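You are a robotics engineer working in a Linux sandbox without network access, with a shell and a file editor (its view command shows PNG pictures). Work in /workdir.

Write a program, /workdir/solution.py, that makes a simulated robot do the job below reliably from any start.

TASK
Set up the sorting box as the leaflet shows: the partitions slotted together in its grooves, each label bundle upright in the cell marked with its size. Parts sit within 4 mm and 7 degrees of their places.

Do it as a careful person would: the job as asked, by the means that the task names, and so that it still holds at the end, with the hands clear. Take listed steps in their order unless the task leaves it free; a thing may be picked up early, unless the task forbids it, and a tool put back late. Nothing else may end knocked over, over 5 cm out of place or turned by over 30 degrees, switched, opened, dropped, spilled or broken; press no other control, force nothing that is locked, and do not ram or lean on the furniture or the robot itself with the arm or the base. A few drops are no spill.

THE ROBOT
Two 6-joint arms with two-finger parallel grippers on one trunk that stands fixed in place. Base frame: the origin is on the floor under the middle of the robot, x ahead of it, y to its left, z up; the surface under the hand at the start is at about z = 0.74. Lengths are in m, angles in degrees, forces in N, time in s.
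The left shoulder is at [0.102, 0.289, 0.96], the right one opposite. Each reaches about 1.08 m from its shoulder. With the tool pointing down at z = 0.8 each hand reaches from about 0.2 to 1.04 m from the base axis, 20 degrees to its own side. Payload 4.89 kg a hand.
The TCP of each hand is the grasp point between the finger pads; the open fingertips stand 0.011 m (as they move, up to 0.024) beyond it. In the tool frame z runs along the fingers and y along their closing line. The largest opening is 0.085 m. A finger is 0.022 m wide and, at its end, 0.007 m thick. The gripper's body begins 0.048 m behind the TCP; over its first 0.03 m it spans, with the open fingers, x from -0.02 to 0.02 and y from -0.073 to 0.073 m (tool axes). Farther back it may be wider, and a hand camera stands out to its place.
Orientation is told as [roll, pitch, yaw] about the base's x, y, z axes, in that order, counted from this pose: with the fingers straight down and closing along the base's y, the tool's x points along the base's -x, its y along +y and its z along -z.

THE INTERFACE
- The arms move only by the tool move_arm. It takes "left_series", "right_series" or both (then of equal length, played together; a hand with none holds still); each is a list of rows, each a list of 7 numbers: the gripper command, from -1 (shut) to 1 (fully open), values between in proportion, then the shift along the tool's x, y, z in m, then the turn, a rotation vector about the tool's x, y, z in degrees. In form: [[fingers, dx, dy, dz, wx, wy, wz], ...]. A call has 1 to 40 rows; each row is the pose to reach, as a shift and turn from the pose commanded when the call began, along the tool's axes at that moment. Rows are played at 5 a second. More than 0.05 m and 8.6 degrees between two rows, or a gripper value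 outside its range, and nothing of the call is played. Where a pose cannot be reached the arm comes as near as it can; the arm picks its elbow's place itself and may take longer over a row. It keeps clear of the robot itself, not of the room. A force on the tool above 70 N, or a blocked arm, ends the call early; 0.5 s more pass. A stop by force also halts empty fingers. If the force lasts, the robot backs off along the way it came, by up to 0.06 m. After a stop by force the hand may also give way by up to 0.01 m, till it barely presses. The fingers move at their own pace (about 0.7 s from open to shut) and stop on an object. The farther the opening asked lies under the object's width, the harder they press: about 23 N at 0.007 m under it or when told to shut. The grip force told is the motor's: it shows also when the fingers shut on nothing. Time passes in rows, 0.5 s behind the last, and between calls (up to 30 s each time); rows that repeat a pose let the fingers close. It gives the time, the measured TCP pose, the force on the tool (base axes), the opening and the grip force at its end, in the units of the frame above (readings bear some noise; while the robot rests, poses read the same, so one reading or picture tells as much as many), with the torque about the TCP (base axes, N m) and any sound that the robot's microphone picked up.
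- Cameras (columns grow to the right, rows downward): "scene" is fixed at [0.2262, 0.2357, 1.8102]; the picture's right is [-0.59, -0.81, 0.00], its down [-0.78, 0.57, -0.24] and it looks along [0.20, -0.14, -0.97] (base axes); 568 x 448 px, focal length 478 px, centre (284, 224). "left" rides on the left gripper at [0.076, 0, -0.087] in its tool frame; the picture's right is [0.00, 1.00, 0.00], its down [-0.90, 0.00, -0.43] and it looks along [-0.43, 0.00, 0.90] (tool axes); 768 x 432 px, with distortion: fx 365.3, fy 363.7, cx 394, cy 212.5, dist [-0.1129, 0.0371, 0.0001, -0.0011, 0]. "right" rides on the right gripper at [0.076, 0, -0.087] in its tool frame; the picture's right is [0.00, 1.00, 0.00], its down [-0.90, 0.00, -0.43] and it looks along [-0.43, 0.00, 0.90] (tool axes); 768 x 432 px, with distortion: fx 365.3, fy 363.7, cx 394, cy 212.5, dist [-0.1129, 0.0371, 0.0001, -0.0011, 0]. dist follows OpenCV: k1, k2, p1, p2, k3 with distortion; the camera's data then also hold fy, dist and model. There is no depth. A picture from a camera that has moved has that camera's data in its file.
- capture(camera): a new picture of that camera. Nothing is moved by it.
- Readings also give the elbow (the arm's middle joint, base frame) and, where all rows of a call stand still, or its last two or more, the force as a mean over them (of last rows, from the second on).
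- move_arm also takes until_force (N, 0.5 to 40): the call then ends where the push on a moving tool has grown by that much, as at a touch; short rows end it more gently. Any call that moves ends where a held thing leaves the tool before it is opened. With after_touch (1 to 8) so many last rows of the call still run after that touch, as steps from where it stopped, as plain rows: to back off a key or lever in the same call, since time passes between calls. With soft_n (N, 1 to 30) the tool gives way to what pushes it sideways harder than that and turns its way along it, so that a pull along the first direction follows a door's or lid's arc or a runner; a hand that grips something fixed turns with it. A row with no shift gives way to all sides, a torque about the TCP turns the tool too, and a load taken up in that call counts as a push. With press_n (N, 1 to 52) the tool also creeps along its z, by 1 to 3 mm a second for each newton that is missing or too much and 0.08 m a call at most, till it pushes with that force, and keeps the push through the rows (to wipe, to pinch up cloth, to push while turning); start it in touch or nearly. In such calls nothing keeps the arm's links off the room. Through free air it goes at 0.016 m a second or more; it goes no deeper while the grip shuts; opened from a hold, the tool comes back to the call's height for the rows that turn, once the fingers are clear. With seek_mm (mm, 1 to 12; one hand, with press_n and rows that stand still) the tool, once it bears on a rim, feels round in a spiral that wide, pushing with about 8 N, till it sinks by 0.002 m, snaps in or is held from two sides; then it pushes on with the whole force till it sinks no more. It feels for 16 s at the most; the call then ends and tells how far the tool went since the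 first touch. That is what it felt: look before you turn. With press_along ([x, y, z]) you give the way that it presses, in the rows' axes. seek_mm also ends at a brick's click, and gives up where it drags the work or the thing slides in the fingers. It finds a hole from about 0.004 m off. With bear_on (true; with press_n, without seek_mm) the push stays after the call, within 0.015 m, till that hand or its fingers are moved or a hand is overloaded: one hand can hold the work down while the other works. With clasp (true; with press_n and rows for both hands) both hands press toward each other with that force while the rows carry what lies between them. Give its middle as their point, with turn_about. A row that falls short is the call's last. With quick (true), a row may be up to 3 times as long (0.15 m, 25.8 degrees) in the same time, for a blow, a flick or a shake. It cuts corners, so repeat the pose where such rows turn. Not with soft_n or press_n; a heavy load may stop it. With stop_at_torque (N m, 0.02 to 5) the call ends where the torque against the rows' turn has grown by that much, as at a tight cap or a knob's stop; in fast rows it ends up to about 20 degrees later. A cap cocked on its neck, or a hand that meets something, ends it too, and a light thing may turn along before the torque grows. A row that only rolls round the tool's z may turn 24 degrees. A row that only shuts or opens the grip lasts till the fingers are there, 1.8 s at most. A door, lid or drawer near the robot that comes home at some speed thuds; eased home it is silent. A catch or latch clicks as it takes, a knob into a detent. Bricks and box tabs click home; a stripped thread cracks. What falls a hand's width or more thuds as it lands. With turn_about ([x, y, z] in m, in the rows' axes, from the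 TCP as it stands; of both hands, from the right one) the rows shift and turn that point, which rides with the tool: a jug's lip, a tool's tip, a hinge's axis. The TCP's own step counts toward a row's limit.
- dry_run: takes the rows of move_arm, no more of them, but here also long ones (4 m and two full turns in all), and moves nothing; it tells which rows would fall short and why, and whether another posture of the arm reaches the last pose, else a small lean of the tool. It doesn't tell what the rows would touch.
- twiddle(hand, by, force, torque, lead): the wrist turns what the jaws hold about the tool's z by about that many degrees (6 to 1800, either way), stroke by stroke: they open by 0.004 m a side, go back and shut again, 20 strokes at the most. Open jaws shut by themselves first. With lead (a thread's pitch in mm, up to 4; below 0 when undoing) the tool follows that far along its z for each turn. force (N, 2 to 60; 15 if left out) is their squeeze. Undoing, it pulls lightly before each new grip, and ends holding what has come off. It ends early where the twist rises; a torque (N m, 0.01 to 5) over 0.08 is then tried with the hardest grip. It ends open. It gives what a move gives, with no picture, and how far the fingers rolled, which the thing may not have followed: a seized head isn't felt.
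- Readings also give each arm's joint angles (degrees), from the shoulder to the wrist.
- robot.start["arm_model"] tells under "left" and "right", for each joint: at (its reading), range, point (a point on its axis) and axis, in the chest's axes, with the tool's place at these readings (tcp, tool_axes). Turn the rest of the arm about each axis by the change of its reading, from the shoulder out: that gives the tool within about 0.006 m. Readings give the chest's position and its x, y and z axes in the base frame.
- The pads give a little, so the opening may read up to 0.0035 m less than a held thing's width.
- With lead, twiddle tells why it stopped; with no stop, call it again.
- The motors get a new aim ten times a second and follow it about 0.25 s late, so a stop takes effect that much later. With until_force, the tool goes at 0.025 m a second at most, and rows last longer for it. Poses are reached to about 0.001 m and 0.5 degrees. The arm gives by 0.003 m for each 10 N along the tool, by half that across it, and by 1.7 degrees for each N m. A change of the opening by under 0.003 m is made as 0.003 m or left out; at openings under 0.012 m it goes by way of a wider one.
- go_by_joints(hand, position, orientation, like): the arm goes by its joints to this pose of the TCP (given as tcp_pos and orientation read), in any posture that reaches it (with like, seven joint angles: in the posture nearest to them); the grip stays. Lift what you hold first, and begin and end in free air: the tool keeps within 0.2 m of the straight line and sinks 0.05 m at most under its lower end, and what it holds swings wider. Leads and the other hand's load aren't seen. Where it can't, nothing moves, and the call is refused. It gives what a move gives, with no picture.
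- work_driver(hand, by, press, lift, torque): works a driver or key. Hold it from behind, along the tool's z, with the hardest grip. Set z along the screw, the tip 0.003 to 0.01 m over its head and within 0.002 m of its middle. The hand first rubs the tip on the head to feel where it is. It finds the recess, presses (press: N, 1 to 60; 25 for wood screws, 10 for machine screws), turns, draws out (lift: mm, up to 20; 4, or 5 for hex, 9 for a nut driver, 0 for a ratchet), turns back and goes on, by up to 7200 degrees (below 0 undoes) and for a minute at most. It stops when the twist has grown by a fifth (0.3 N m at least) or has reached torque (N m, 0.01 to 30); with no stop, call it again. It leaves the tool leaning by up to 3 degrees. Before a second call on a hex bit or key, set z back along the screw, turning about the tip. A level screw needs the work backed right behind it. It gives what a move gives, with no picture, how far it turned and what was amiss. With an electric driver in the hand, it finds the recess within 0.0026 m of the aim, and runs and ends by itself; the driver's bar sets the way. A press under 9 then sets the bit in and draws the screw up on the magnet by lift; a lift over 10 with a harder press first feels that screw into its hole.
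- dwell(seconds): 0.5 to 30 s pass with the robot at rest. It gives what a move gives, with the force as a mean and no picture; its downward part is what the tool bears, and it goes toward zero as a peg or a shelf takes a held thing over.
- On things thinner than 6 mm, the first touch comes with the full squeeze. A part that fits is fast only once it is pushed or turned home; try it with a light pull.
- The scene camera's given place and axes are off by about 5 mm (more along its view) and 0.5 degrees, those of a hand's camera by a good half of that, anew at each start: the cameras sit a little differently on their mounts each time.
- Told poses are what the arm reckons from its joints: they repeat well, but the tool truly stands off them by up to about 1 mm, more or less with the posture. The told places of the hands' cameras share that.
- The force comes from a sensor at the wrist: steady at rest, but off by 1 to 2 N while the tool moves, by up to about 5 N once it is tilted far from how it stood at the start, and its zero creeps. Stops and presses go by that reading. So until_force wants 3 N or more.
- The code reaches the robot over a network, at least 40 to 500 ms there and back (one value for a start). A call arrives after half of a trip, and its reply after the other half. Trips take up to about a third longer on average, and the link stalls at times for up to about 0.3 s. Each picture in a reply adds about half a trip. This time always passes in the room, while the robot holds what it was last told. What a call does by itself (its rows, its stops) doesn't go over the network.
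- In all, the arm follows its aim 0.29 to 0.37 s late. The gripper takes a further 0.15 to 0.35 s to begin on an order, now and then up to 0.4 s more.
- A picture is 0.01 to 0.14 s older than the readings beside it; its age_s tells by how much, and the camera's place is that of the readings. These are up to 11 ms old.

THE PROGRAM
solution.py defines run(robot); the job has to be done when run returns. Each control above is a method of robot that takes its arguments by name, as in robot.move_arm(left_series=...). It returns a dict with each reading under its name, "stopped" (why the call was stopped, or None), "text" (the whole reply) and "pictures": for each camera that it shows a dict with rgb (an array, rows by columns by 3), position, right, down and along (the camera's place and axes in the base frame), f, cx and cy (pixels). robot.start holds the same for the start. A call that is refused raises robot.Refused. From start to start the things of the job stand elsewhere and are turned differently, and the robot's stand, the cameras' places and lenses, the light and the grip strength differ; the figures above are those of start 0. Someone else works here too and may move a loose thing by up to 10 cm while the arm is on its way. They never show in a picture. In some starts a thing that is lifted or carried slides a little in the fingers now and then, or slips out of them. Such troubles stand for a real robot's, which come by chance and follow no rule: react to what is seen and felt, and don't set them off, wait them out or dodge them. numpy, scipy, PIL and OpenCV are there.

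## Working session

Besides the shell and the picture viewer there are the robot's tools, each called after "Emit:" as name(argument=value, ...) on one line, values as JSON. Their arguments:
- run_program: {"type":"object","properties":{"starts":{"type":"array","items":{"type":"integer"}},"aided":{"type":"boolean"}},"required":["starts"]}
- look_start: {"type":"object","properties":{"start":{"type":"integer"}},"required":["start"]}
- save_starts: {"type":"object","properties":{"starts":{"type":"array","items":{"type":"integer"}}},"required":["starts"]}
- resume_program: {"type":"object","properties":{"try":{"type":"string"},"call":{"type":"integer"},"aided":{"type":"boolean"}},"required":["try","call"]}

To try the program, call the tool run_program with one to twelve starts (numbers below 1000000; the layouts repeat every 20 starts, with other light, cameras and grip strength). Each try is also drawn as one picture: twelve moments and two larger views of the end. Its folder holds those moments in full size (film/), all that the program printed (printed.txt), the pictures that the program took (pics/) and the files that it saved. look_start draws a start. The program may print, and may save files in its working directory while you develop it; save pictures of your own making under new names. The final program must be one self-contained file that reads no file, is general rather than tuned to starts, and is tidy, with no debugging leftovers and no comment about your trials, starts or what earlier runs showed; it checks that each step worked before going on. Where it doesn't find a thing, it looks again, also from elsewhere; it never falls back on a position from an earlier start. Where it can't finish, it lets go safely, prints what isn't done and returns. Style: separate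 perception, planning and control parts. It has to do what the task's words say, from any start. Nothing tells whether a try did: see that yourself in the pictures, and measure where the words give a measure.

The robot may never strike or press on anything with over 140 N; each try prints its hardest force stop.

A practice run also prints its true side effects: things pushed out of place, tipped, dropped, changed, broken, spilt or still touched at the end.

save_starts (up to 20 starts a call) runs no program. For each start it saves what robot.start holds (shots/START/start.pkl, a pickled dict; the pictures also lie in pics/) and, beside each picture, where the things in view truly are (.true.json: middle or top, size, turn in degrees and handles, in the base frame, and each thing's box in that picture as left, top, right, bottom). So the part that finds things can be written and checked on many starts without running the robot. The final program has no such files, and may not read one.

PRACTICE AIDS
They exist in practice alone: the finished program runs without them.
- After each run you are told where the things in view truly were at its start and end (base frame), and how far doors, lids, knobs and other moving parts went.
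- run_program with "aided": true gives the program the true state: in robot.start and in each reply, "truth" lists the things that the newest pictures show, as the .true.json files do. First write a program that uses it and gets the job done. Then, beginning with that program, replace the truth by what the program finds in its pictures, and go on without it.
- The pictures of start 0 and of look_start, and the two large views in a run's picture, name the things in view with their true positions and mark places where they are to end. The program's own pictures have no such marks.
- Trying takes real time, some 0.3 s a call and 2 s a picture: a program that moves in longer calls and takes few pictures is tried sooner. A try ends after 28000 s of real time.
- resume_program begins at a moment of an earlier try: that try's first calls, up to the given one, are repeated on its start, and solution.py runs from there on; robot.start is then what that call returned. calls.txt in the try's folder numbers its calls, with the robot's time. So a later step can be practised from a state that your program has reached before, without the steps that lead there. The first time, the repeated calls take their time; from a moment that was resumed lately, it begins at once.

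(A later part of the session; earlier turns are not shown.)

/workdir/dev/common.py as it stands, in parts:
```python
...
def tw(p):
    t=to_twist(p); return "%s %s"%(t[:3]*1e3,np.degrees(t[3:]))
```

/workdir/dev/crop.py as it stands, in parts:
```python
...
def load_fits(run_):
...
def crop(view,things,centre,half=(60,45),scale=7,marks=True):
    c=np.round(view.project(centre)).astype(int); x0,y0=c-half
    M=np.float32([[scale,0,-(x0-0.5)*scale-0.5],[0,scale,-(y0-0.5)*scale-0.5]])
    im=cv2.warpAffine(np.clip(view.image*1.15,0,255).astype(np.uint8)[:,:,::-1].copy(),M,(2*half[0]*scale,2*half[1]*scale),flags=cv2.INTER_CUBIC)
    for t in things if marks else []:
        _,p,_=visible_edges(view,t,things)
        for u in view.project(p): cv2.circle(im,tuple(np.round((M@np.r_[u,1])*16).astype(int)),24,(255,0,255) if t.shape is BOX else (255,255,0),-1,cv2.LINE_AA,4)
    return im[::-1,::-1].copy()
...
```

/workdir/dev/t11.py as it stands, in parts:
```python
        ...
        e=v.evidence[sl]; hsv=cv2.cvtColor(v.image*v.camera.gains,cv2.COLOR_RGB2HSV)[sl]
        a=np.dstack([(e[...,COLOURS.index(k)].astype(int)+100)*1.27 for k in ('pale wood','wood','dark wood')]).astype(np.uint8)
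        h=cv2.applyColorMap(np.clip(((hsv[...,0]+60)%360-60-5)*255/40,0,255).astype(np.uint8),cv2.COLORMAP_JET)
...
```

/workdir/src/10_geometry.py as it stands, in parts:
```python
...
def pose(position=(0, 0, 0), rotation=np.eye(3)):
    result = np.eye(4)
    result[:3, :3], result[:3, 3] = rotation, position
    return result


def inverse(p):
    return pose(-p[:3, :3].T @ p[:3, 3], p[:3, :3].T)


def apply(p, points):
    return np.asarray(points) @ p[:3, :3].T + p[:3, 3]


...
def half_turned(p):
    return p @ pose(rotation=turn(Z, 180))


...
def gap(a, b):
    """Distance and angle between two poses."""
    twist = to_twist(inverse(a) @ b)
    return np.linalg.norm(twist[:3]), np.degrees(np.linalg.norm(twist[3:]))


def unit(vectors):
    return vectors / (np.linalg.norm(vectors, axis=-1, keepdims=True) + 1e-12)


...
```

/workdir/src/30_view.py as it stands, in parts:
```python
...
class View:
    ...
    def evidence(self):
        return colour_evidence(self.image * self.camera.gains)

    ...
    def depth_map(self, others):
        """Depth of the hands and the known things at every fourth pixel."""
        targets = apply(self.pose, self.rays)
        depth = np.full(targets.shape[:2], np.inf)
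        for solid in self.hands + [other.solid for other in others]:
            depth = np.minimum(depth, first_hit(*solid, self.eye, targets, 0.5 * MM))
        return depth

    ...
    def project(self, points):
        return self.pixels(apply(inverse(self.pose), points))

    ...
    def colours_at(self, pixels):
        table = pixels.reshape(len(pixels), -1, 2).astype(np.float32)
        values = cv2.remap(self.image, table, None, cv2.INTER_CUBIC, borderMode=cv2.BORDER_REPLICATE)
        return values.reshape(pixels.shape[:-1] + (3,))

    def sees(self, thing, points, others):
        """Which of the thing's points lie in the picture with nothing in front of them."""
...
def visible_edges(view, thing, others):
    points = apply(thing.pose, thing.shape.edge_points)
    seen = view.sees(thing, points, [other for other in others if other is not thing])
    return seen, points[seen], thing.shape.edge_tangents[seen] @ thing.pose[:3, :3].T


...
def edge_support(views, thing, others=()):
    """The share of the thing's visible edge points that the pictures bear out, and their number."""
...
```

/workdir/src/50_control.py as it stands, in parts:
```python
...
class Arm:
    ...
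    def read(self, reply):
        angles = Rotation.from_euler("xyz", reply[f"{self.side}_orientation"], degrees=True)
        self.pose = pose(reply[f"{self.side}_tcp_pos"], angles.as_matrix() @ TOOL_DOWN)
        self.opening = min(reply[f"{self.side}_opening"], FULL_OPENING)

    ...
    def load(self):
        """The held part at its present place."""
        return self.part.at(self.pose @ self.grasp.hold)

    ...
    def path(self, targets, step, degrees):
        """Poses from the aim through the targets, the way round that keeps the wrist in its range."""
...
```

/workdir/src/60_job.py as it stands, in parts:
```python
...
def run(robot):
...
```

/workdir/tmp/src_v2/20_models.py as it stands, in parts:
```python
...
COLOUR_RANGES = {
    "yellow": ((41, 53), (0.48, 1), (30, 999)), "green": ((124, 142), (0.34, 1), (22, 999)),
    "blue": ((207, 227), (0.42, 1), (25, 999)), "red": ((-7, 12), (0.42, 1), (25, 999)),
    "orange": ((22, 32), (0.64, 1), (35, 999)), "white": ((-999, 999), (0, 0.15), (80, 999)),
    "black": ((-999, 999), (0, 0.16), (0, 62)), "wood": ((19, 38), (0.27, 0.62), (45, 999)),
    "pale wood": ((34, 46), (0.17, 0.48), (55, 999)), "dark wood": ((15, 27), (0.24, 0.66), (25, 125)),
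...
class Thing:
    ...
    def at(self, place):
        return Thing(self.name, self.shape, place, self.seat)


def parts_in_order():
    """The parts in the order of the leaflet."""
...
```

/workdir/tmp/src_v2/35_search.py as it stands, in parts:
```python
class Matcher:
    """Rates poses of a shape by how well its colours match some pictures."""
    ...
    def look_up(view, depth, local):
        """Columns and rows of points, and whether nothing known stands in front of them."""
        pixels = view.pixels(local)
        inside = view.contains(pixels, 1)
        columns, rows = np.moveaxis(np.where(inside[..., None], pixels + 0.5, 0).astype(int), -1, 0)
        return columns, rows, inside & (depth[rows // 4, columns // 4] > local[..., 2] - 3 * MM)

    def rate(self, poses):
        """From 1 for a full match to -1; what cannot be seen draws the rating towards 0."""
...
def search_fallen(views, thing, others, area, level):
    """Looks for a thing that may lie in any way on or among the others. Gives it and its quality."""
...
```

View /workdir/tmp/a.png

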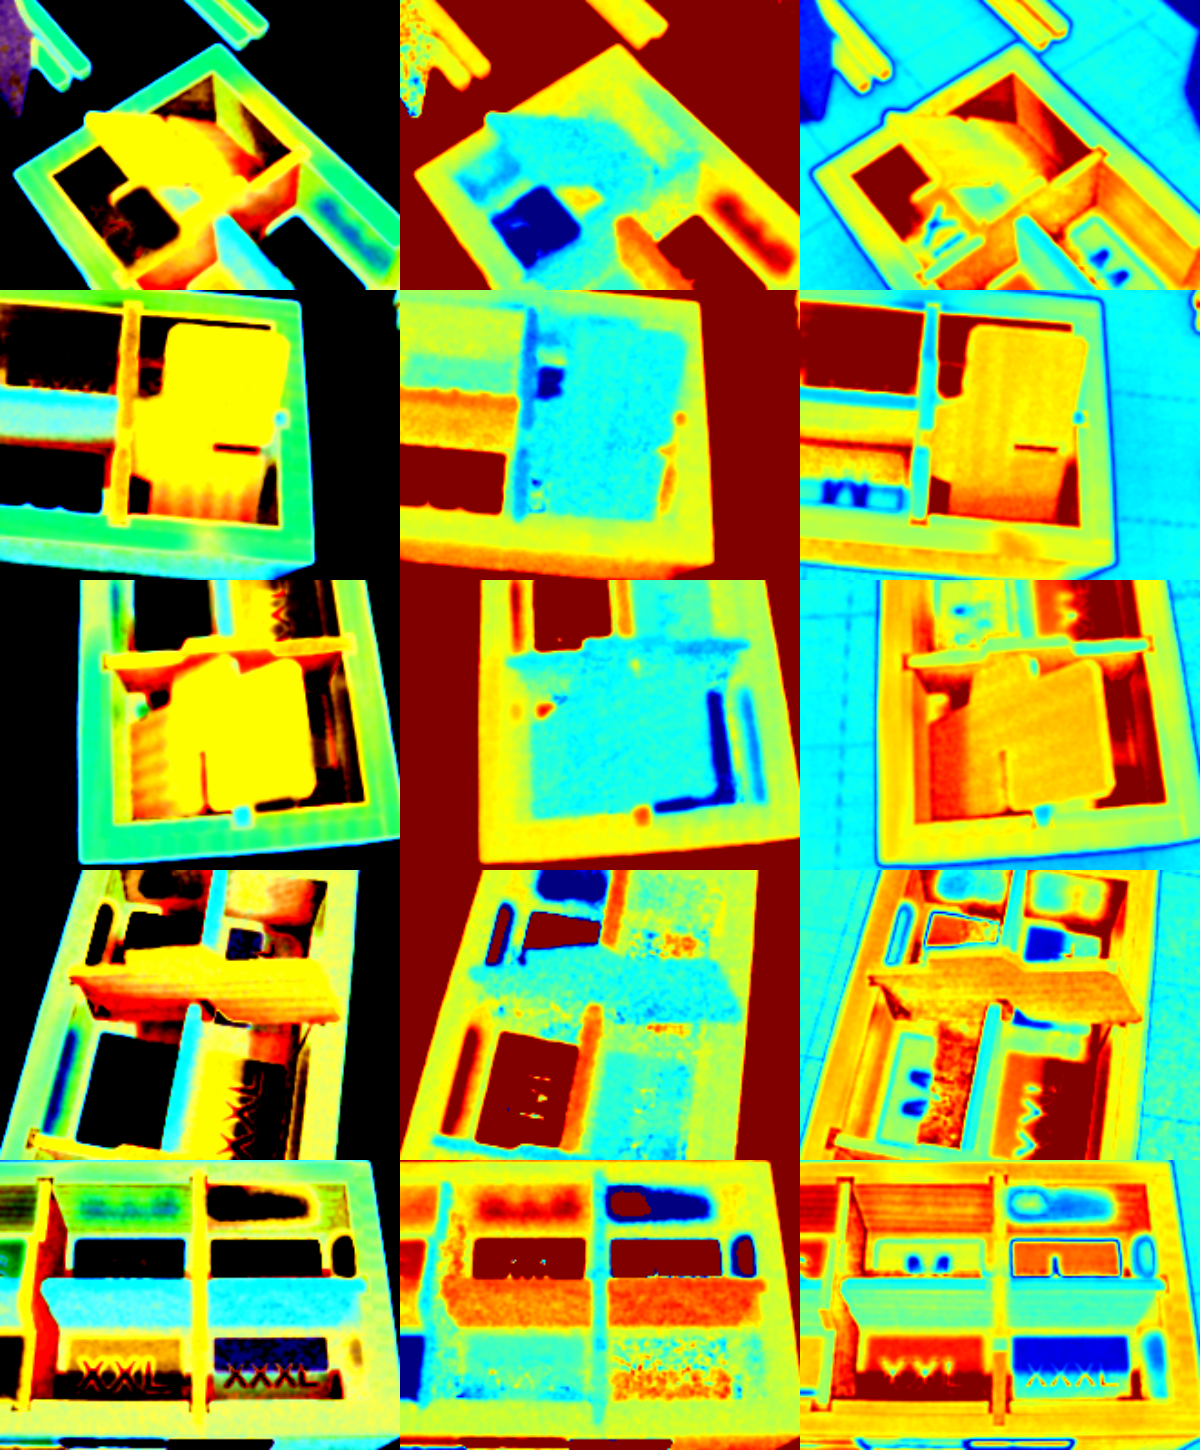

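```bash
cd /workdir && cat > dev/t12.py <<'E'
__name__='x'
exec(open('/workdir/dev/crop.py').read())
for run_ in sorted(glob.glob('runs/01[456]*')):
    if not os.path.exists(run_+'/fits.pkl'): continue
    F,build=load_fits(run_); acc=collections.defaultdict(list); n=0
    for f in F:
        if f['kind']=='fallen': print('   fallen',run_[5:],f['t'],f['name'],'q%.2f'%f['q'],f['found'] is not None and tw(f['found']))
        if f['found'] is None or f['q']<0.78 or f['racked'] or 'bundle' in f['name']: continue
        if f['name']=='box':
            n+=1
            if n%8: continue
        views,_,found,others=build(f)
        for v in views:
            sp=apply(found.pose,found.shape.spots); nr=found.shape.spot_normals@found.pose[:3,:3].T
            ok=v.sees(found,sp,others)&((unit(v.eye-sp)*nr).sum(1)>0.3)&(found.shape.spot_colours>=7)
            if ok.sum():
                c=(v.colours_at(v.project(sp[ok])[None])[0]*v.camera.gains).astype(np.float32)
                acc[(f['name'][:4] if 'cross' not in f['name'] else 'cros', 'L' if v.camera is build(F[0])[0][0].camera else 'R')]+=list(cv2.cvtColor(c[None],cv2.COLOR_RGB2HSV)[0])
    print(run_[5:],' | '.join('%s%s h%d,%d,%d s%.2f,%.2f v%d,%d'%(*k,*np.percentile(np.array(a)[:,0],(10,50,90)),*np.percentile(np.array(a)[:,1],(10,90)),*np.percentile(np.array(a)[:,2],(10,90))) for k,a in sorted(acc.items()) if k[1]=='L'))
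E
time python dev/t12.py
```

```text
   fallen 014_start43 870.6 long partition q0.66 [444.35 -42.64 778.76] [76.15 72.67 65.56]
   fallen 014_start43 891.2 long partition q0.33 [491.11  20.79 804.17] [148.95 -40.56 -39.55]
   fallen 014_start43 911.8 long partition q0.22 [ 398.71 -119.1   807.72] [  -1.44 -172.56    0.98]
   fallen 014_start43 929.6 long partition q0.17 [ 368.86 -367.88  830.02] [  99.69   -9.18 -118.28]
   fallen 014_start43 946.2 long partition q0.33 [387.47 -42.71 793.32] [66.35 70.41 65.36]
   fallen 014_start43 964.6 long partition q0.23 [392.19  52.61 816.83] [ 93.42   5.85 121.45]
   fallen 014_start43 982.2 long partition q0.17 [ 370.16 -104.28  893.3 ] [ 42.7  107.88  -2.43]
   fallen 014_start43 998.8 long partition q0.55 [ 294.07 -376.08  808.81] [  89.1   -34.85 -103.59]
   fallen 014_start43 1016.1 long partition q0.28 [638.72  20.72 829.92] [ -17.66 -128.38  -27.43]
   fallen 014_start43 1035.0 long partition q0.25 [501.66  13.69 853.79] [-20.56 -73.28  27.56]
   fallen 014_start43 1052.3 long partition q0.34 [ 462.42 -117.39  886.9 ] [-36.66 116.81  67.53]
   fallen 014_start43 1068.1 long partition q0.21 [ 637.68 -281.47  826.46] [ -15.28 -135.54    1.79]
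014_start43 boxL h26,28,30 s0.44,0.56 v93,177 | crosL h16,21,24 s0.26,0.65 v26,87 | longL h35,38,40 s0.24,0.41 v89,198
   fallen 014_start44 436.6 bundle L q0.95 [ 502.76 -223.06  772.85] [-0.38 -0.2  71.95]
   fallen 014_start44 615.3 bundle XXL q-0.06 [385.86  21.96 804.14] [-39.7   93.52  41.12]
   fallen 014_start44 634.4 bundle XXL q0.04 [412.1   74.64 822.1 ] [114.67  40.74  97.27]
   fallen 014_start44 651.9 bundle XXL q-0.06 [416.68 -56.36 832.7 ] [-112.66   27.92  100.65]
   fallen 014_start44 668.3 bundle XXL q0.00 False
   fallen 014_start44 683.9 bundle XXL q0.07 [386.    64.69 838.91] [  1.97 -79.35  -1.25]
   fallen 014_start44 701.1 bundle XXL q0.07 [400.99  81.99 791.64] [-114.07   51.07  -93.78]
   fallen 014_start44 717.2 bundle XXL q1.01 [ 234.55 -210.2   755.46] [57.2  84.82 84.46]
014_start44 boxL h25,28,30 s0.42,0.53 v130,203 | crosL h16,20,23 s0.33,0.66 v27,102 | longL h32,36,40 s0.24,0.40 v89,206
   fallen 014_start45 852.8 long partition q0.64 [524.36 104.79 746.93] [ -2.96   0.64 -90.31]
   fallen 014_start45 931.1 long partition q0.81 [504.26 107.33 798.81] [105.98 105.01  36.12]
   fallen 014_start45 965.0 long partition q0.84 [513.49 105.78 789.4 ] [119.76 117.45  19.47]
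   fallen 014_start45 1098.0 long partition q0.80 [503.18 107.22 797.25] [104.29 103.16  38.53]
   fallen 014_start45 1132.5 long partition q0.69 [512.62 104.34 788.2 ] [120.62 117.09  21.83]
   fallen 014_start45 1215.3 long partition q0.67 [513.7  101.72 798.41] [118.12 117.24  18.18]
   fallen 014_start45 1239.1 long partition q0.33 [528.68 166.55 792.07] [140.86 -38.87 -52.2 ]
   fallen 014_start45 1263.8 long partition q0.25 [503.22  25.43 803.91] [  0.91 179.83  -2.4 ]
   fallen 014_start45 1281.3 long partition q0.11 [ 459.62 -227.63  832.17] [115.23 -24.07 -97.16]
   fallen 014_start45 1299.7 long partition q0.33 [434.9  138.26 802.46] [-118.75  119.91  -23.22]
   fallen 014_start45 1318.0 long partition q0.25 [468.07 213.44 851.09] [122.99  -8.25 -96.82]
   fallen 014_start45 1337.3 long partition q0.24 [424.51  29.77 823.06] [ -13.17 -122.58  -19.31]
   fallen 014_start45 1355.3 long partition q0.36 [ 429.17 -215.92  839.26] [125.13  -1.51 -59.5 ]
   fallen 014_start45 1375.5 long partition q0.23 [526.01 153.72 877.31] [-113.62  -39.4   -76.47]
   fallen 014_start45 1394.2 long partition q0.45 [690.66 230.78 818.57] [ -35.01 -127.65   -8.38]
   fallen 014_start45 1415.2 long partition q0.18 [507.82  17.87 839.68] [-110.63  -32.79  -74.96]
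   fallen 014_start45 1432.5 long partition q-0.02 [ 488.17 -192.75  829.18] [132.52  11.58  86.13]
014_start45 boxL h27,29,30 s0.36,0.52 v131,198 | crosL h18,21,26 s0.36,0.70 v29,119 | longL h33,37,41 s0.23,0.46 v73,225
014_start46 boxL h26,29,30 s0.41,0.56 v108,160 | crosL h19,22,24 s0.41,0.59 v43,98 | longL h37,39,42 s0.24,0.35 v99,204
   fallen 014_start48 662.5 bundle XXL q1.04 [328.41 -32.38 773.26] [ 0.11 -0.07 30.96]
014_start48 boxL h25,27,29 s0.39,0.54 v97,160 | crosL h13,18,22 s0.20,0.60 v23,83 | longL h32,36,39 s0.22,0.41 v69,186
   fallen 014_start54 773.2 long partition q0.84 [509.03  -6.43 789.21] [117.58 114.86  29.25]
   fallen 014_start54 804.5 long partition q0.20 [484.2    7.71 795.88] [ -93.65 -106.33   30.8 ]
   fallen 014_start54 870.5 long partition q0.87 [508.51  -3.27 790.41] [115.85 114.21  28.09]
   fallen 014_start54 902.6 long partition q0.38 [488.07   0.12 788.11] [61.39 63.5  72.99]
   fallen 014_start54 978.5 long partition q0.66 [510.15  -6.99 792.28] [117.44 115.41  25.89]
   fallen 014_start54 1088.7 long partition q0.70 [524.11   2.65 773.51] [ 23.33 -21.64 -88.07]
   fallen 014_start54 1121.4 long partition q0.39 [516.4    7.49 786.54] [ 129.64 -121.11   21.09]
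   fallen 014_start54 1188.4 long partition q0.85 [509.4   -3.11 789.95] [117.72 115.47  27.77]
   fallen 014_start54 1221.2 long partition q0.49 [522.1    3.14 799.06] [-94.36 -94.83  48.53]
   fallen 014_start54 1329.3 long partition q0.61 [523.22   9.16 767.4 ] [-16.83 -21.33  87.82]
   fallen 014_start54 1350.9 long partition q0.36 [508.66  77.24 803.71] [ -24.68 -122.97   34.44]
   fallen 014_start54 1373.7 long partition q0.15 [500.33 -76.93 807.44] [-177.77   -0.63    0.95]
   fallen 014_start54 1391.7 long partition q0.12 [ 412.76 -339.56  818.11] [-20.56 -80.89  20.99]
   fallen 014_start54 1410.5 long partition q0.65 [444.03  13.76 759.51] [ 14.79 -10.94 -88.75]
   fallen 014_start54 1428.9 long partition q0.34 [428.98  67.41 836.54] [ 78.34  83.12 -53.56]
   fallen 014_start54 1447.9 long partition q0.16 [422.05 -70.25 833.34] [ -10.43 -125.06  -18.59]
   fallen 014_start54 1465.1 long partition q0.30 [ 396.2  -339.74  819.6 ] [  96.15  -17.01 -103.08]
   fallen 014_start54 1484.2 long partition q0.28 [687.74  15.97 820.59] [132.26  57.61 -39.42]
   fallen 014_start54 1503.4 long partition q0.31 [696.72 105.12 807.51] [ -60.29 -122.9   -24.9 ]
   fallen 014_start54 1523.4 long partition q0.24 [ 693.56 -210.13  806.61] [ -60.95 -133.21   -6.19]
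   fallen 014_start54 1540.6 long partition q0.18 [ 678.04 -160.95  784.7 ] [  8.56  36.98 -59.44]
014_start54 boxL h26,28,29 s0.39,0.49 v108,176 | crosL h17,21,26 s0.28,0.52 v44,103 | longL h36,38,41 s0.27,0.45 v56,200
015_start43 boxL h26,28,30 s0.42,0.58 v76,161 | crosL h18,22,24 s0.36,0.62 v24,89 | longL h36,38,39 s0.29,0.38 v110,204
015_start44 boxL h26,27,29 s0.40,0.47 v123,195 | crosL h16,21,24 s0.32,0.63 v35,106 | longL h31,36,40 s0.25,0.39 v87,203
   fallen 015_start48 322.8 right cross partition q0.82 [525.21  96.56 775.54] [  89.68 -109.8    42.77]
   fallen 015_start48 356.4 right cross partition q1.05 [547.66  84.14 750.62] [-59.77 -58.32  73.87]
015_start48 boxL h26,28,29 s0.44,0.56 v104,188 | crosL h18,21,23 s0.39,0.57 v37,95 | longL h36,37,39 s0.28,0.37 v112,205
015_start57 boxL h27,29,31 s0.42,0.56 v104,198 | crosL h17,21,25 s0.33,0.72 v28,120 | longL h33,38,43 s0.22,0.40 v114,228
   fallen 016_start44 137.5 long partition q1.05 [458.63  59.51 788.85] [ 18.17 -17.57  89.57]
   fallen 016_start44 260.7 left cross partition q0.48 [399.1    3.67 757.9 ] [56.55 69.05 68.77]
   fallen 016_start44 562.1 right cross partition q0.72 [434.31  72.62 800.45] [ 65.18 -81.34  93.33]
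   fallen 016_start44 594.0 right cross partition q0.64 [443.09  43.36 802.31] [-105.82   43.35   64.09]
   fallen 016_start44 688.4 right cross partition q0.66 [432.78  77.25 793.58] [ 65.6   58.71 -47.95]
   fallen 016_start44 792.6 right cross partition q0.65 [430.95  30.4  796.92] [-94.84  55.62  53.23]
   fallen 016_start44 859.9 right cross partition q0.58 [655.87  57.45 760.03] [-13.18  -7.68  63.56]
   fallen 016_start44 876.5 right cross partition q0.75 [434.44  73.21 799.01] [ 70.83  55.12 -43.13]
   fallen 016_start44 1194.5 bundle M q0.98 [471.47 -30.16 819.45] [-0.19  0.18 55.49]
   fallen 016_start44 1541.9 bundle XXL q1.04 [ 446.11 -116.89  764.28] [  6.81 123.78 123.76]
016_start44 boxL h27,28,30 s0.41,0.51 v133,205 | crosL h17,20,24 s0.33,0.63 v36,129 | longL h30,36,39 s0.24,0.41 v94,211
   fallen 016_start48 141.1 long partition q0.59 [473.35  19.99 798.13] [-124.2   122.01   17.6 ]
   fallen 016_start48 219.3 long partition q1.06 [463.63  51.01 785.32] [-24.07 -23.88 -87.67]
   fallen 016_start48 346.9 left cross partition q1.06 [426.77  82.24 759.56] [ -50.17 -104.29   83.76]
   fallen 016_start48 584.8 bundle S q1.08 [ 425.1  -153.13  772.82] [  0.07  -0.2  146.12]
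   fallen 016_start48 712.6 bundle M q1.03 [511.33 -95.63 763.58] [-71.01  67.29 -66.97]
   fallen 016_start48 1552.5 bundle XXL q1.04 [435.4   66.58 777.44] [  14.64   10.81 -104.82]
   fallen 016_start48 2357.6 bundle XXL q0.97 [381.73  68.82 763.93] [ 74.22 -61.53 -61.78]
016_start48 boxL h25,27,29 s0.39,0.55 v97,153 | crosL h15,20,24 s0.27,0.70 v24,90 | longL h36,38,39 s0.30,0.38 v104,189
   fallen 016_start54 130.1 long partition q0.68 [526.62  56.42 753.34] [-3.37  3.53 86.68]
   fallen 016_start54 360.5 right cross partition q1.04 [481.32 128.45 756.33] [ 19.63   0.45 -69.72]
   fallen 016_start54 543.9 bundle M q1.03 [ 445.93 -149.01  773.4 ] [ 11.38 179.51  -0.04]
   fallen 016_start54 836.9 bundle XXXL q0.05 [464.74   4.68 828.8 ] [-68.21  72.93  72.63]
016_start54 boxL h27,28,29 s0.39,0.53 v131,186 | crosL h17,20,23 s0.27,0.54 v46,111 | longL h37,38,41 s0.24,0.34 v99,208
   fallen 016_start61 193.2 left cross partition q0.98 [431.74 100.04 758.64] [ 0.17 -0.12 99.24]
   fallen 016_start61 316.0 right cross partition q1.00 [421.12  -9.33 811.06] [108.94  -5.47   1.82]
   fallen 016_start61 568.1 bundle M q0.92 [451.91 -42.28 812.89] [-15.95  36.09  86.84]
016_start61 boxL h27,29,31 s0.42,0.55 v110,173 | crosL h19,21,24 s0.38,0.58 v47,98 | longL h37,38,40 s0.26,0.36 v134,214
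real	0m13.118s
user	0m11.035s
sys	0m0.772s
```

```bash
cd /workdir && cp -r src tmp/src_v3 && cat > dev/t13.py <<'E'
__name__='x'
exec(open('/workdir/dev/crop.py').read())
acc=collections.defaultdict(list)
for run_ in sorted(glob.glob('runs/01[56]*')):
    F,build=load_fits(run_)
    for f in F:
        if f['found'] is None or f['q']<0.55 or 'partition' not in f['name'] or f['kind']=='fallen': continue
        views,_,found,others=build(f)
        box=[o for o in others if o.name=='box'][0]
        part=[p for p in parts_in_order() if p.name==f['name']][0]
        seat=min(box.pose@part.seat,half_turned(box.pose@part.seat),key=lambda p:gap(p,found.pose)[1]); d,a=gap(seat,found.pose)
        held=f['kind']=='follow' and f['rest'][0][1]<0.3e-3 
        nin=sum(np.linalg.norm((o.middle-box.middle)[:2])<0.07 for o in others)-1
        ctx='held' if held else 'racked' if any(o.name=='holder' and gap(o.pose,found.pose)[0]<0.005 for o in others) or f['racked'] else 'seated%d'%min(nin,3) if d<0.004 and a<6 else 'other'
        s=[edge_support([v],found,others) for v in views]; m=edge_support(views,found,others)
        good=[a for a,n in s if n>=25] or [m[0]]
        col=Matcher(views,found.shape,others).rate(found.pose[None])[0]
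        acc[(ctx,'long' if 'long' in f['name'] else 'cross',len(views))].append((m[0],min(good),col,m[1],run_[5:]+'@%.0f'%f['t']))
for k,a in sorted(acc.items()):
    v=np.array([x[:4] for x in a]); w=sorted(a,key=lambda x:x[0]+x[1])[:2]
    print(k,len(a),'mean',np.percentile(v[:,0],(0,10,50)),'min',np.percentile(v[:,1],(0,10,50)),'col',np.percentile(v[:,2],(0,50)),'n',int(v[:,3].min()),[x[4] for x in w])
E
time python dev/t13.py
```

```text
('held', 'cross', 2) 45 mean [0.7  0.74 0.82] min [0.62 0.68 0.77] col [0.62 0.81] n 108 ['016_start61@232', '016_start54@406']
('held', 'long', 2) 21 mean [0.78 0.84 0.89] min [0.63 0.75 0.84] col [0.8  0.86] n 214 ['016_start44@178', '016_start48@261']
('other', 'cross', 2) 18 mean [0.45 0.46 0.85] min [0.37 0.4  0.81] col [0.76 0.93] n 172 ['016_start44@841', '016_start44@575']
('other', 'cross', 4) 6 mean [0.35 0.38 0.48] min [0.27 0.29 0.32] col [0.31 0.79] n 48 ['016_start44@793', '016_start44@688']
('other', 'cross', 6) 17 mean [0.44 0.47 0.67] min [0.35 0.35 0.58] col [0.62 0.68] n 148 ['016_start44@757', '016_start44@652']
('other', 'long', 2) 4 mean [0.73 0.75 0.89] min [0.7  0.72 0.86] col [0.96 0.98] n 339 ['016_start54@194', '016_start54@186']
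('other', 'long', 4) 1 mean [0.92 0.92 0.92] min [0.86 0.86 0.86] col [0.15 0.15] n 95 ['015_start57@918']
('other', 'long', 6) 5 mean [0.71 0.72 0.79] min [0.46 0.5  0.59] col [0.33 0.4 ] n 97 ['016_start48@2035', '016_start48@177']
('racked', 'cross', 2) 16 mean [0.81 0.84 0.9 ] min [0.78 0.79 0.87] col [0.82 0.97] n 166 ['015_start44@211', '015_start44@148']
('racked', 'cross', 6) 23 mean [0.57 0.78 0.84] min [0.46 0.64 0.77] col [0.65 0.89] n 505 ['016_start44@291', '016_start44@387']
('racked', 'long', 2) 8 mean [0.9  0.92 0.98] min [0.86 0.88 0.97] col [0.95 0.99] n 311 ['016_start54@84', '015_start44@84']
('racked', 'long', 6) 9 mean [0.67 0.77 0.83] min [0.56 0.64 0.75] col [0.38 0.93] n 1402 ['016_start48@177', '015_start43@31']
('seated0', 'long', 2) 8 mean [0.96 0.96 1.  ] min [0.89 0.94 0.99] col [0.51 0.67] n 299 ['015_start43@123', '016_start61@130']
('seated0', 'long', 6) 2 mean [0.94 0.94 0.94] min [0.83 0.83 0.83] col [0.87 0.88] n 1084 ['016_start44@387', '016_start44@291']
('seated1', 'cross', 2) 8 mean [0.79 0.83 0.91] min [0.68 0.72 0.85] col [0.29 0.59] n 114 ['016_start44@500', '016_start61@252']
('seated1', 'cross', 6) 1 mean [0.86 0.86 0.86] min [0.72 0.72 0.72] col [0.91 0.91] n 424 ['016_start44@822']
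('seated1', 'long', 6) 1 mean [0.78 0.78 0.78] min [0.68 0.68 0.68] col [0.42 0.42] n 853 ['016_start44@822']
('seated2', 'cross', 2) 8 mean [0.7  0.76 0.91] min [0.42 0.61 0.86] col [0.41 0.61] n 115 ['016_start48@528', '016_start61@423']
('seated2', 'cross', 6) 3 mean [0.9 0.9 0.9] min [0.82 0.83 0.85] col [0.85 0.87] n 349 ['016_start44@652', '016_start44@757']
('seated2', 'long', 6) 3 mean [0.87 0.87 0.87] min [0.7  0.7  0.71] col [0.58 0.62] n 684 ['016_start44@652', '016_start44@757']
('seated3', 'cross', 4) 15 mean [0.89 0.92 0.96] min [0.85 0.87 0.95] col [0.46 0.6 ] n 54 ['015_start43@723', '016_start44@1778']
('seated3', 'cross', 6) 20 mean [0.76 0.77 0.91] min [0.63 0.71 0.85] col [0.3  0.54] n 60 ['015_start44@1006', '015_start44@541']
('seated3', 'long', 6) 10 mean [0.68 0.7  0.77] min [0.58 0.61 0.68] col [0.42 0.54] n 360 ['016_start54@866', '016_start48@1718']
real	1m26.438s
user	1m25.373s
sys	0m1.277s
```

```bash
cd /workdir && cat > dev/t14.py <<'E'
# experiment: coverage rating for fallen partitions
__name__='x'
exec(open('/workdir/dev/crop.py').read())
COLOUR_RANGES["dark wood"]=((13,23.5),(0.24,0.7),(22,135)); COLOUR_RANGES["pale wood"]=((35,46),(0.17,0.48),(55,999))
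CASES=[('014_start43',870.6),('014_start45',852.8),('014_start45',931.1),('014_start45',1132.5),('014_start45',1215.3),('014_start54',773.2),('014_start54',804.5),('014_start54',902.6),('014_start54',978.5),('014_start54',1088.7),('014_start54',1121.4),('014_start54',1221.2),('014_start54',1329.3),
 ('015_start48',322.8),('015_start48',356.4),('016_start44',137.5),('016_start44',260.7),('016_start44',562.1),('016_start44',594.0),('016_start44',688.4),('016_start44',792.6),('016_start44',876.5),('016_start48',141.1),('016_start48',219.3),('016_start48',346.9),('016_start54',130.1),('016_start54',360.5),('016_start61',193.2),('016_start61',316.0)]
OFF=float(os.environ.get('OFF',30)); MODE=os.environ.get('MODE','cover')
Base=Matcher
class Cover(Base):
    def __init__(s,views,shape,others):
        Base.__init__(s,views,shape,others)
        s.maps=[]
        for v,d in zip(views,s.depths):
            e=v.evidence[...,shape.main_colours[0]].astype(np.float32)-OFF
            same=[o for o in others if o.shape is shape]
            if same:
                hands,v.hands=v.hands,[]; ds=v.depth_map(same); v.hands=hands
                m=(np.isfinite(ds)&(ds<=d+1e-6)).repeat(4,0).repeat(4,1)[:v.height,:v.width]
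                e=np.where(m,np.minimum(e,0),e)
            s.maps.append(np.maximum(e,-100+OFF))
        s.cover=True
    def rate(self,poses):
        if not self.cover: return Base.rate(self,poses)
        if len(poses) > 2000:
            return np.hstack([self.rate(poses[k:k + 2000]) for k in range(0, len(poses), 2000)])
        spots, normals = self.shape.spots.astype(np.float32), self.shape.spot_normals.astype(np.float32)
        total=np.zeros(len(poses))
        for view, depth,e in zip(self.views, self.depths,self.maps):
            relative = (inverse(view.pose) @ poses).astype(np.float32)
            turned = relative[:, :3, :3].transpose(0, 2, 1)
            local = spots @ turned + relative[:, None, :3, 3]
            facing = np.maximum(-((normals @ turned) * unit(local)).sum(-1), 0)
            columns, rows, seen = self.look_up(view, depth, local)
            total += (facing * seen * e[rows, columns]).sum(1)
        return total
    def quality(s,thing):
        s.cover=False; q=Base.quality(s,thing); s.cover=True; return q
if __name__=='x' and 'NOMAIN' not in os.environ:
  if MODE=='cover': Matcher=Cover
  out={}
  for run_,t in CASES[int(sys.argv[1])::int(sys.argv[2])]:
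    F,build=load_fits('runs/'+run_); f=[f for f in F if abs(f['t']-t)<0.06 and f['kind']=='fallen'][-1]
    views,thing,old,others=build(f); t0=time.time()
    found,q=search_fallen(views,thing,others,*f['rest'])
    print(run_,t,f['name'][:5],len(views),'old q%.2f s%.2f'%(f['q'],edge_support(views,old,others)[0]),'new q%.2f s%.2f'%(q,edge_support(views,found,others)[0]),np.round(found.middle*1e3),np.round(found.pose[:3,1],2),'%.0fs'%(time.time()-t0),flush=True)
    out[run_,t]=found.pose
  pickle.dump(out,open('tmp/fallen_%s_%s.pkl'%(MODE,sys.argv[1]),'wb'))
E
export OMP_NUM_THREADS=1 OPENBLAS_NUM_THREADS=1; (python dev/t14.py 0 2 > tmp/o0.txt & python dev/t14.py 1 2 > tmp/o1.txt; wait); sort tmp/o0.txt tmp/o1.txt
```

```text
014_start43 870.6 long  3 old q0.66 s1.00 new q0.10 s0.35 [492.  49. 832.] [0.46 0.84 0.29] 5s
014_start45 1132.5 long  4 old q0.69 s0.97 new q0.22 s0.43 [514.  96. 779.] [-0.98  0.16 -0.06] 4s
014_start45 1215.3 long  3 old q0.67 s0.92 new q0.23 s0.73 [509. 100. 784.] [-0.84 -0.01 -0.55] 5s
014_start45 852.8 long  4 old q0.64 s0.75 new q0.55 s0.78 [523. 114. 778.] [ 1.   -0.01  0.04] 5s
014_start45 931.1 long  3 old q0.81 s0.93 new q0.65 s0.81 [523. 105. 779.] [ 1.   -0.01  0.04] 5s
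014_start54 1088.7 long  3 old q0.70 s0.94 new q0.05 s0.23 [558. -18. 873.] [ 0.19 -0.89  0.42] 4s
014_start54 1121.4 long  4 old q0.39 s0.59 new q0.18 s0.46 [464. -20. 772.] [-0.82 -0.04  0.57] 4s
014_start54 1221.2 long  4 old q0.49 s0.75 new q0.27 s0.68 [470.   2. 778.] [ 0.89  0.02 -0.45] 4s
014_start54 1329.3 long  3 old q0.61 s0.94 new q0.10 s0.29 [514.  78. 877.] [-0.5  -0.83 -0.24] 4s
014_start54 773.2 long  3 old q0.84 s0.90 new q0.02 s0.27 [526. -78. 791.] [-0.42 -0.76  0.5 ] 5s
014_start54 804.5 long  4 old q0.20 s0.60 new q0.15 s0.32 [513. -25. 762.] [-0.98  0.1  -0.14] 4s
014_start54 902.6 long  4 old q0.38 s0.78 new q0.32 s0.57 [513.  -7. 758.] [-0.89  0.01  0.45] 4s
014_start54 978.5 long  4 old q0.66 s0.78 new q0.71 s0.98 [514.   2. 777.] [ 0.85 -0.02  0.52] 4s
015_start48 322.8 right 4 old q0.82 s0.60 new q1.03 s0.93 [527.  85. 756.] [ 0.24 -0.01  0.97] 3s
015_start48 356.4 right 4 old q1.05 s0.93 new q1.05 s0.94 [527.  85. 756.] [-0.23  0.01 -0.97] 3s
016_start44 137.5 long  4 old q1.05 s0.98 new q1.04 s0.98 [459.  53. 805.] [-1.   -0.02  0.  ] 6s
016_start44 260.7 left  4 old q0.48 s0.55 new q0.60 s0.86 [412.  23. 759.] [-0.02 -0.05 -1.  ] 3s
016_start44 562.1 right 4 old q0.72 s0.46 new q0.82 s0.65 [436.  53. 789.] [ 0.7  -0.04  0.71] 4s
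016_start44 594.0 right 4 old q0.64 s0.43 new q0.77 s0.61 [436.  54. 789.] [-0.7  -0.02 -0.72] 4s
016_start44 688.4 right 4 old q0.66 s0.40 new q0.75 s0.56 [435.  54. 788.] [-0.71 -0.02 -0.71] 4s
016_start44 792.6 right 4 old q0.65 s0.37 new q0.78 s0.60 [436.  54. 788.] [-0.71 -0.02 -0.71] 4s
016_start44 876.5 right 3 old q0.75 s0.50 new q0.78 s0.56 [436.  53. 789.] [ 0.71 -0.    0.71] 4s
016_start48 141.1 long  4 old q0.59 s0.51 new q0.63 s0.70 [464.  36. 814.] [ 1. -0. -0.] 4s
016_start48 219.3 long  4 old q1.06 s0.94 new q1.05 s0.94 [464.  60. 800.] [ 1. -0. -0.] 5s
016_start48 346.9 left  4 old q1.06 s0.94 new q1.06 s0.95 [409.  70. 756.] [ 0.1   0.16 -0.98] 4s
016_start54 130.1 long  4 old q0.68 s0.70 new q0.65 s0.73 [529.  60. 769.] [ 1.   -0.02  0.01] 5s
016_start54 360.5 right 4 old q1.04 s0.93 new q1.04 s0.93 [478. 123. 777.] [0.92 0.3  0.25] 3s
016_start61 193.2 left  4 old q0.98 s0.87 new q0.96 s0.88 [432. 100. 780.] [-0.99 -0.16  0.  ] 3s
016_start61 316.0 right 4 old q1.00 s0.86 new q1.00 s0.86 [421. -30. 804.] [ 0.08  0.32 -0.94] 4s
```

```bash
cd /workdir && cat > dev/show.py <<'E'
# show.py pklprefix out run@t ... : first views of fallen cases with the fit from the pickles
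__name__='x'
exec(open('/workdir/dev/crop.py').read())
P={}
for g in glob.glob(sys.argv[1]+'*.pkl'): P.update(pickle.load(open(g,'rb')))
rows=[]; half=tuple(map(int,os.environ.get('HALF','150,100').split(','))); n=int(os.environ.get('N',3))
for a in sys.argv[3:]:
    run_,t=a.split('@'); t=float(t); F,build=load_fits('runs/'+run_)
    f=[f for f in F if abs(f['t']-t)<0.06 and f['name']!='box'and (f['kind']=='fallen' or os.environ.get('ANY'))][-1]
    views,thing,old,others=build(f); th=old.at(P.get((run_,t),old.pose)); ims=[]
    for v in (views*2)[:n]:
        c=np.round(v.project(old.middle)).astype(int); x0,y0=c-half; sc=1380/n/(2*half[0])
        M=np.float32([[sc,0,-(x0-0.5)*sc-0.5],[0,sc,-(y0-0.5)*sc-0.5]])
        im=cv2.warpAffine(np.clip(v.image*1.25,0,255).astype(np.uint8)[:,:,::-1].copy(),M,(int(1380/n),int(2*half[1]*sc)),flags=cv2.INTER_CUBIC)
        _,p,_=visible_edges(v,th,others)
        for u in v.project(p): cv2.circle(im,tuple(np.round((M@np.r_[u,1])*16).astype(int)),12,(255,255,0),-1,cv2.LINE_AA,4)
        ims.append(im[::-1,::-1])
    rows.append(np.hstack(ims))
cv2.imwrite(sys.argv[2],np.vstack(rows))
E
python dev/show.py tmp/fallen_cover tmp/a.png 014_start45@1132.5 014_start54@773.2 016_start48@141.1 016_start54@130.1 && HALF=100,70 python dev/show.py tmp/fallen_cover tmp/b.png 016_start44@562.1 016_start44@260.7
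```

```text
(no output)
```

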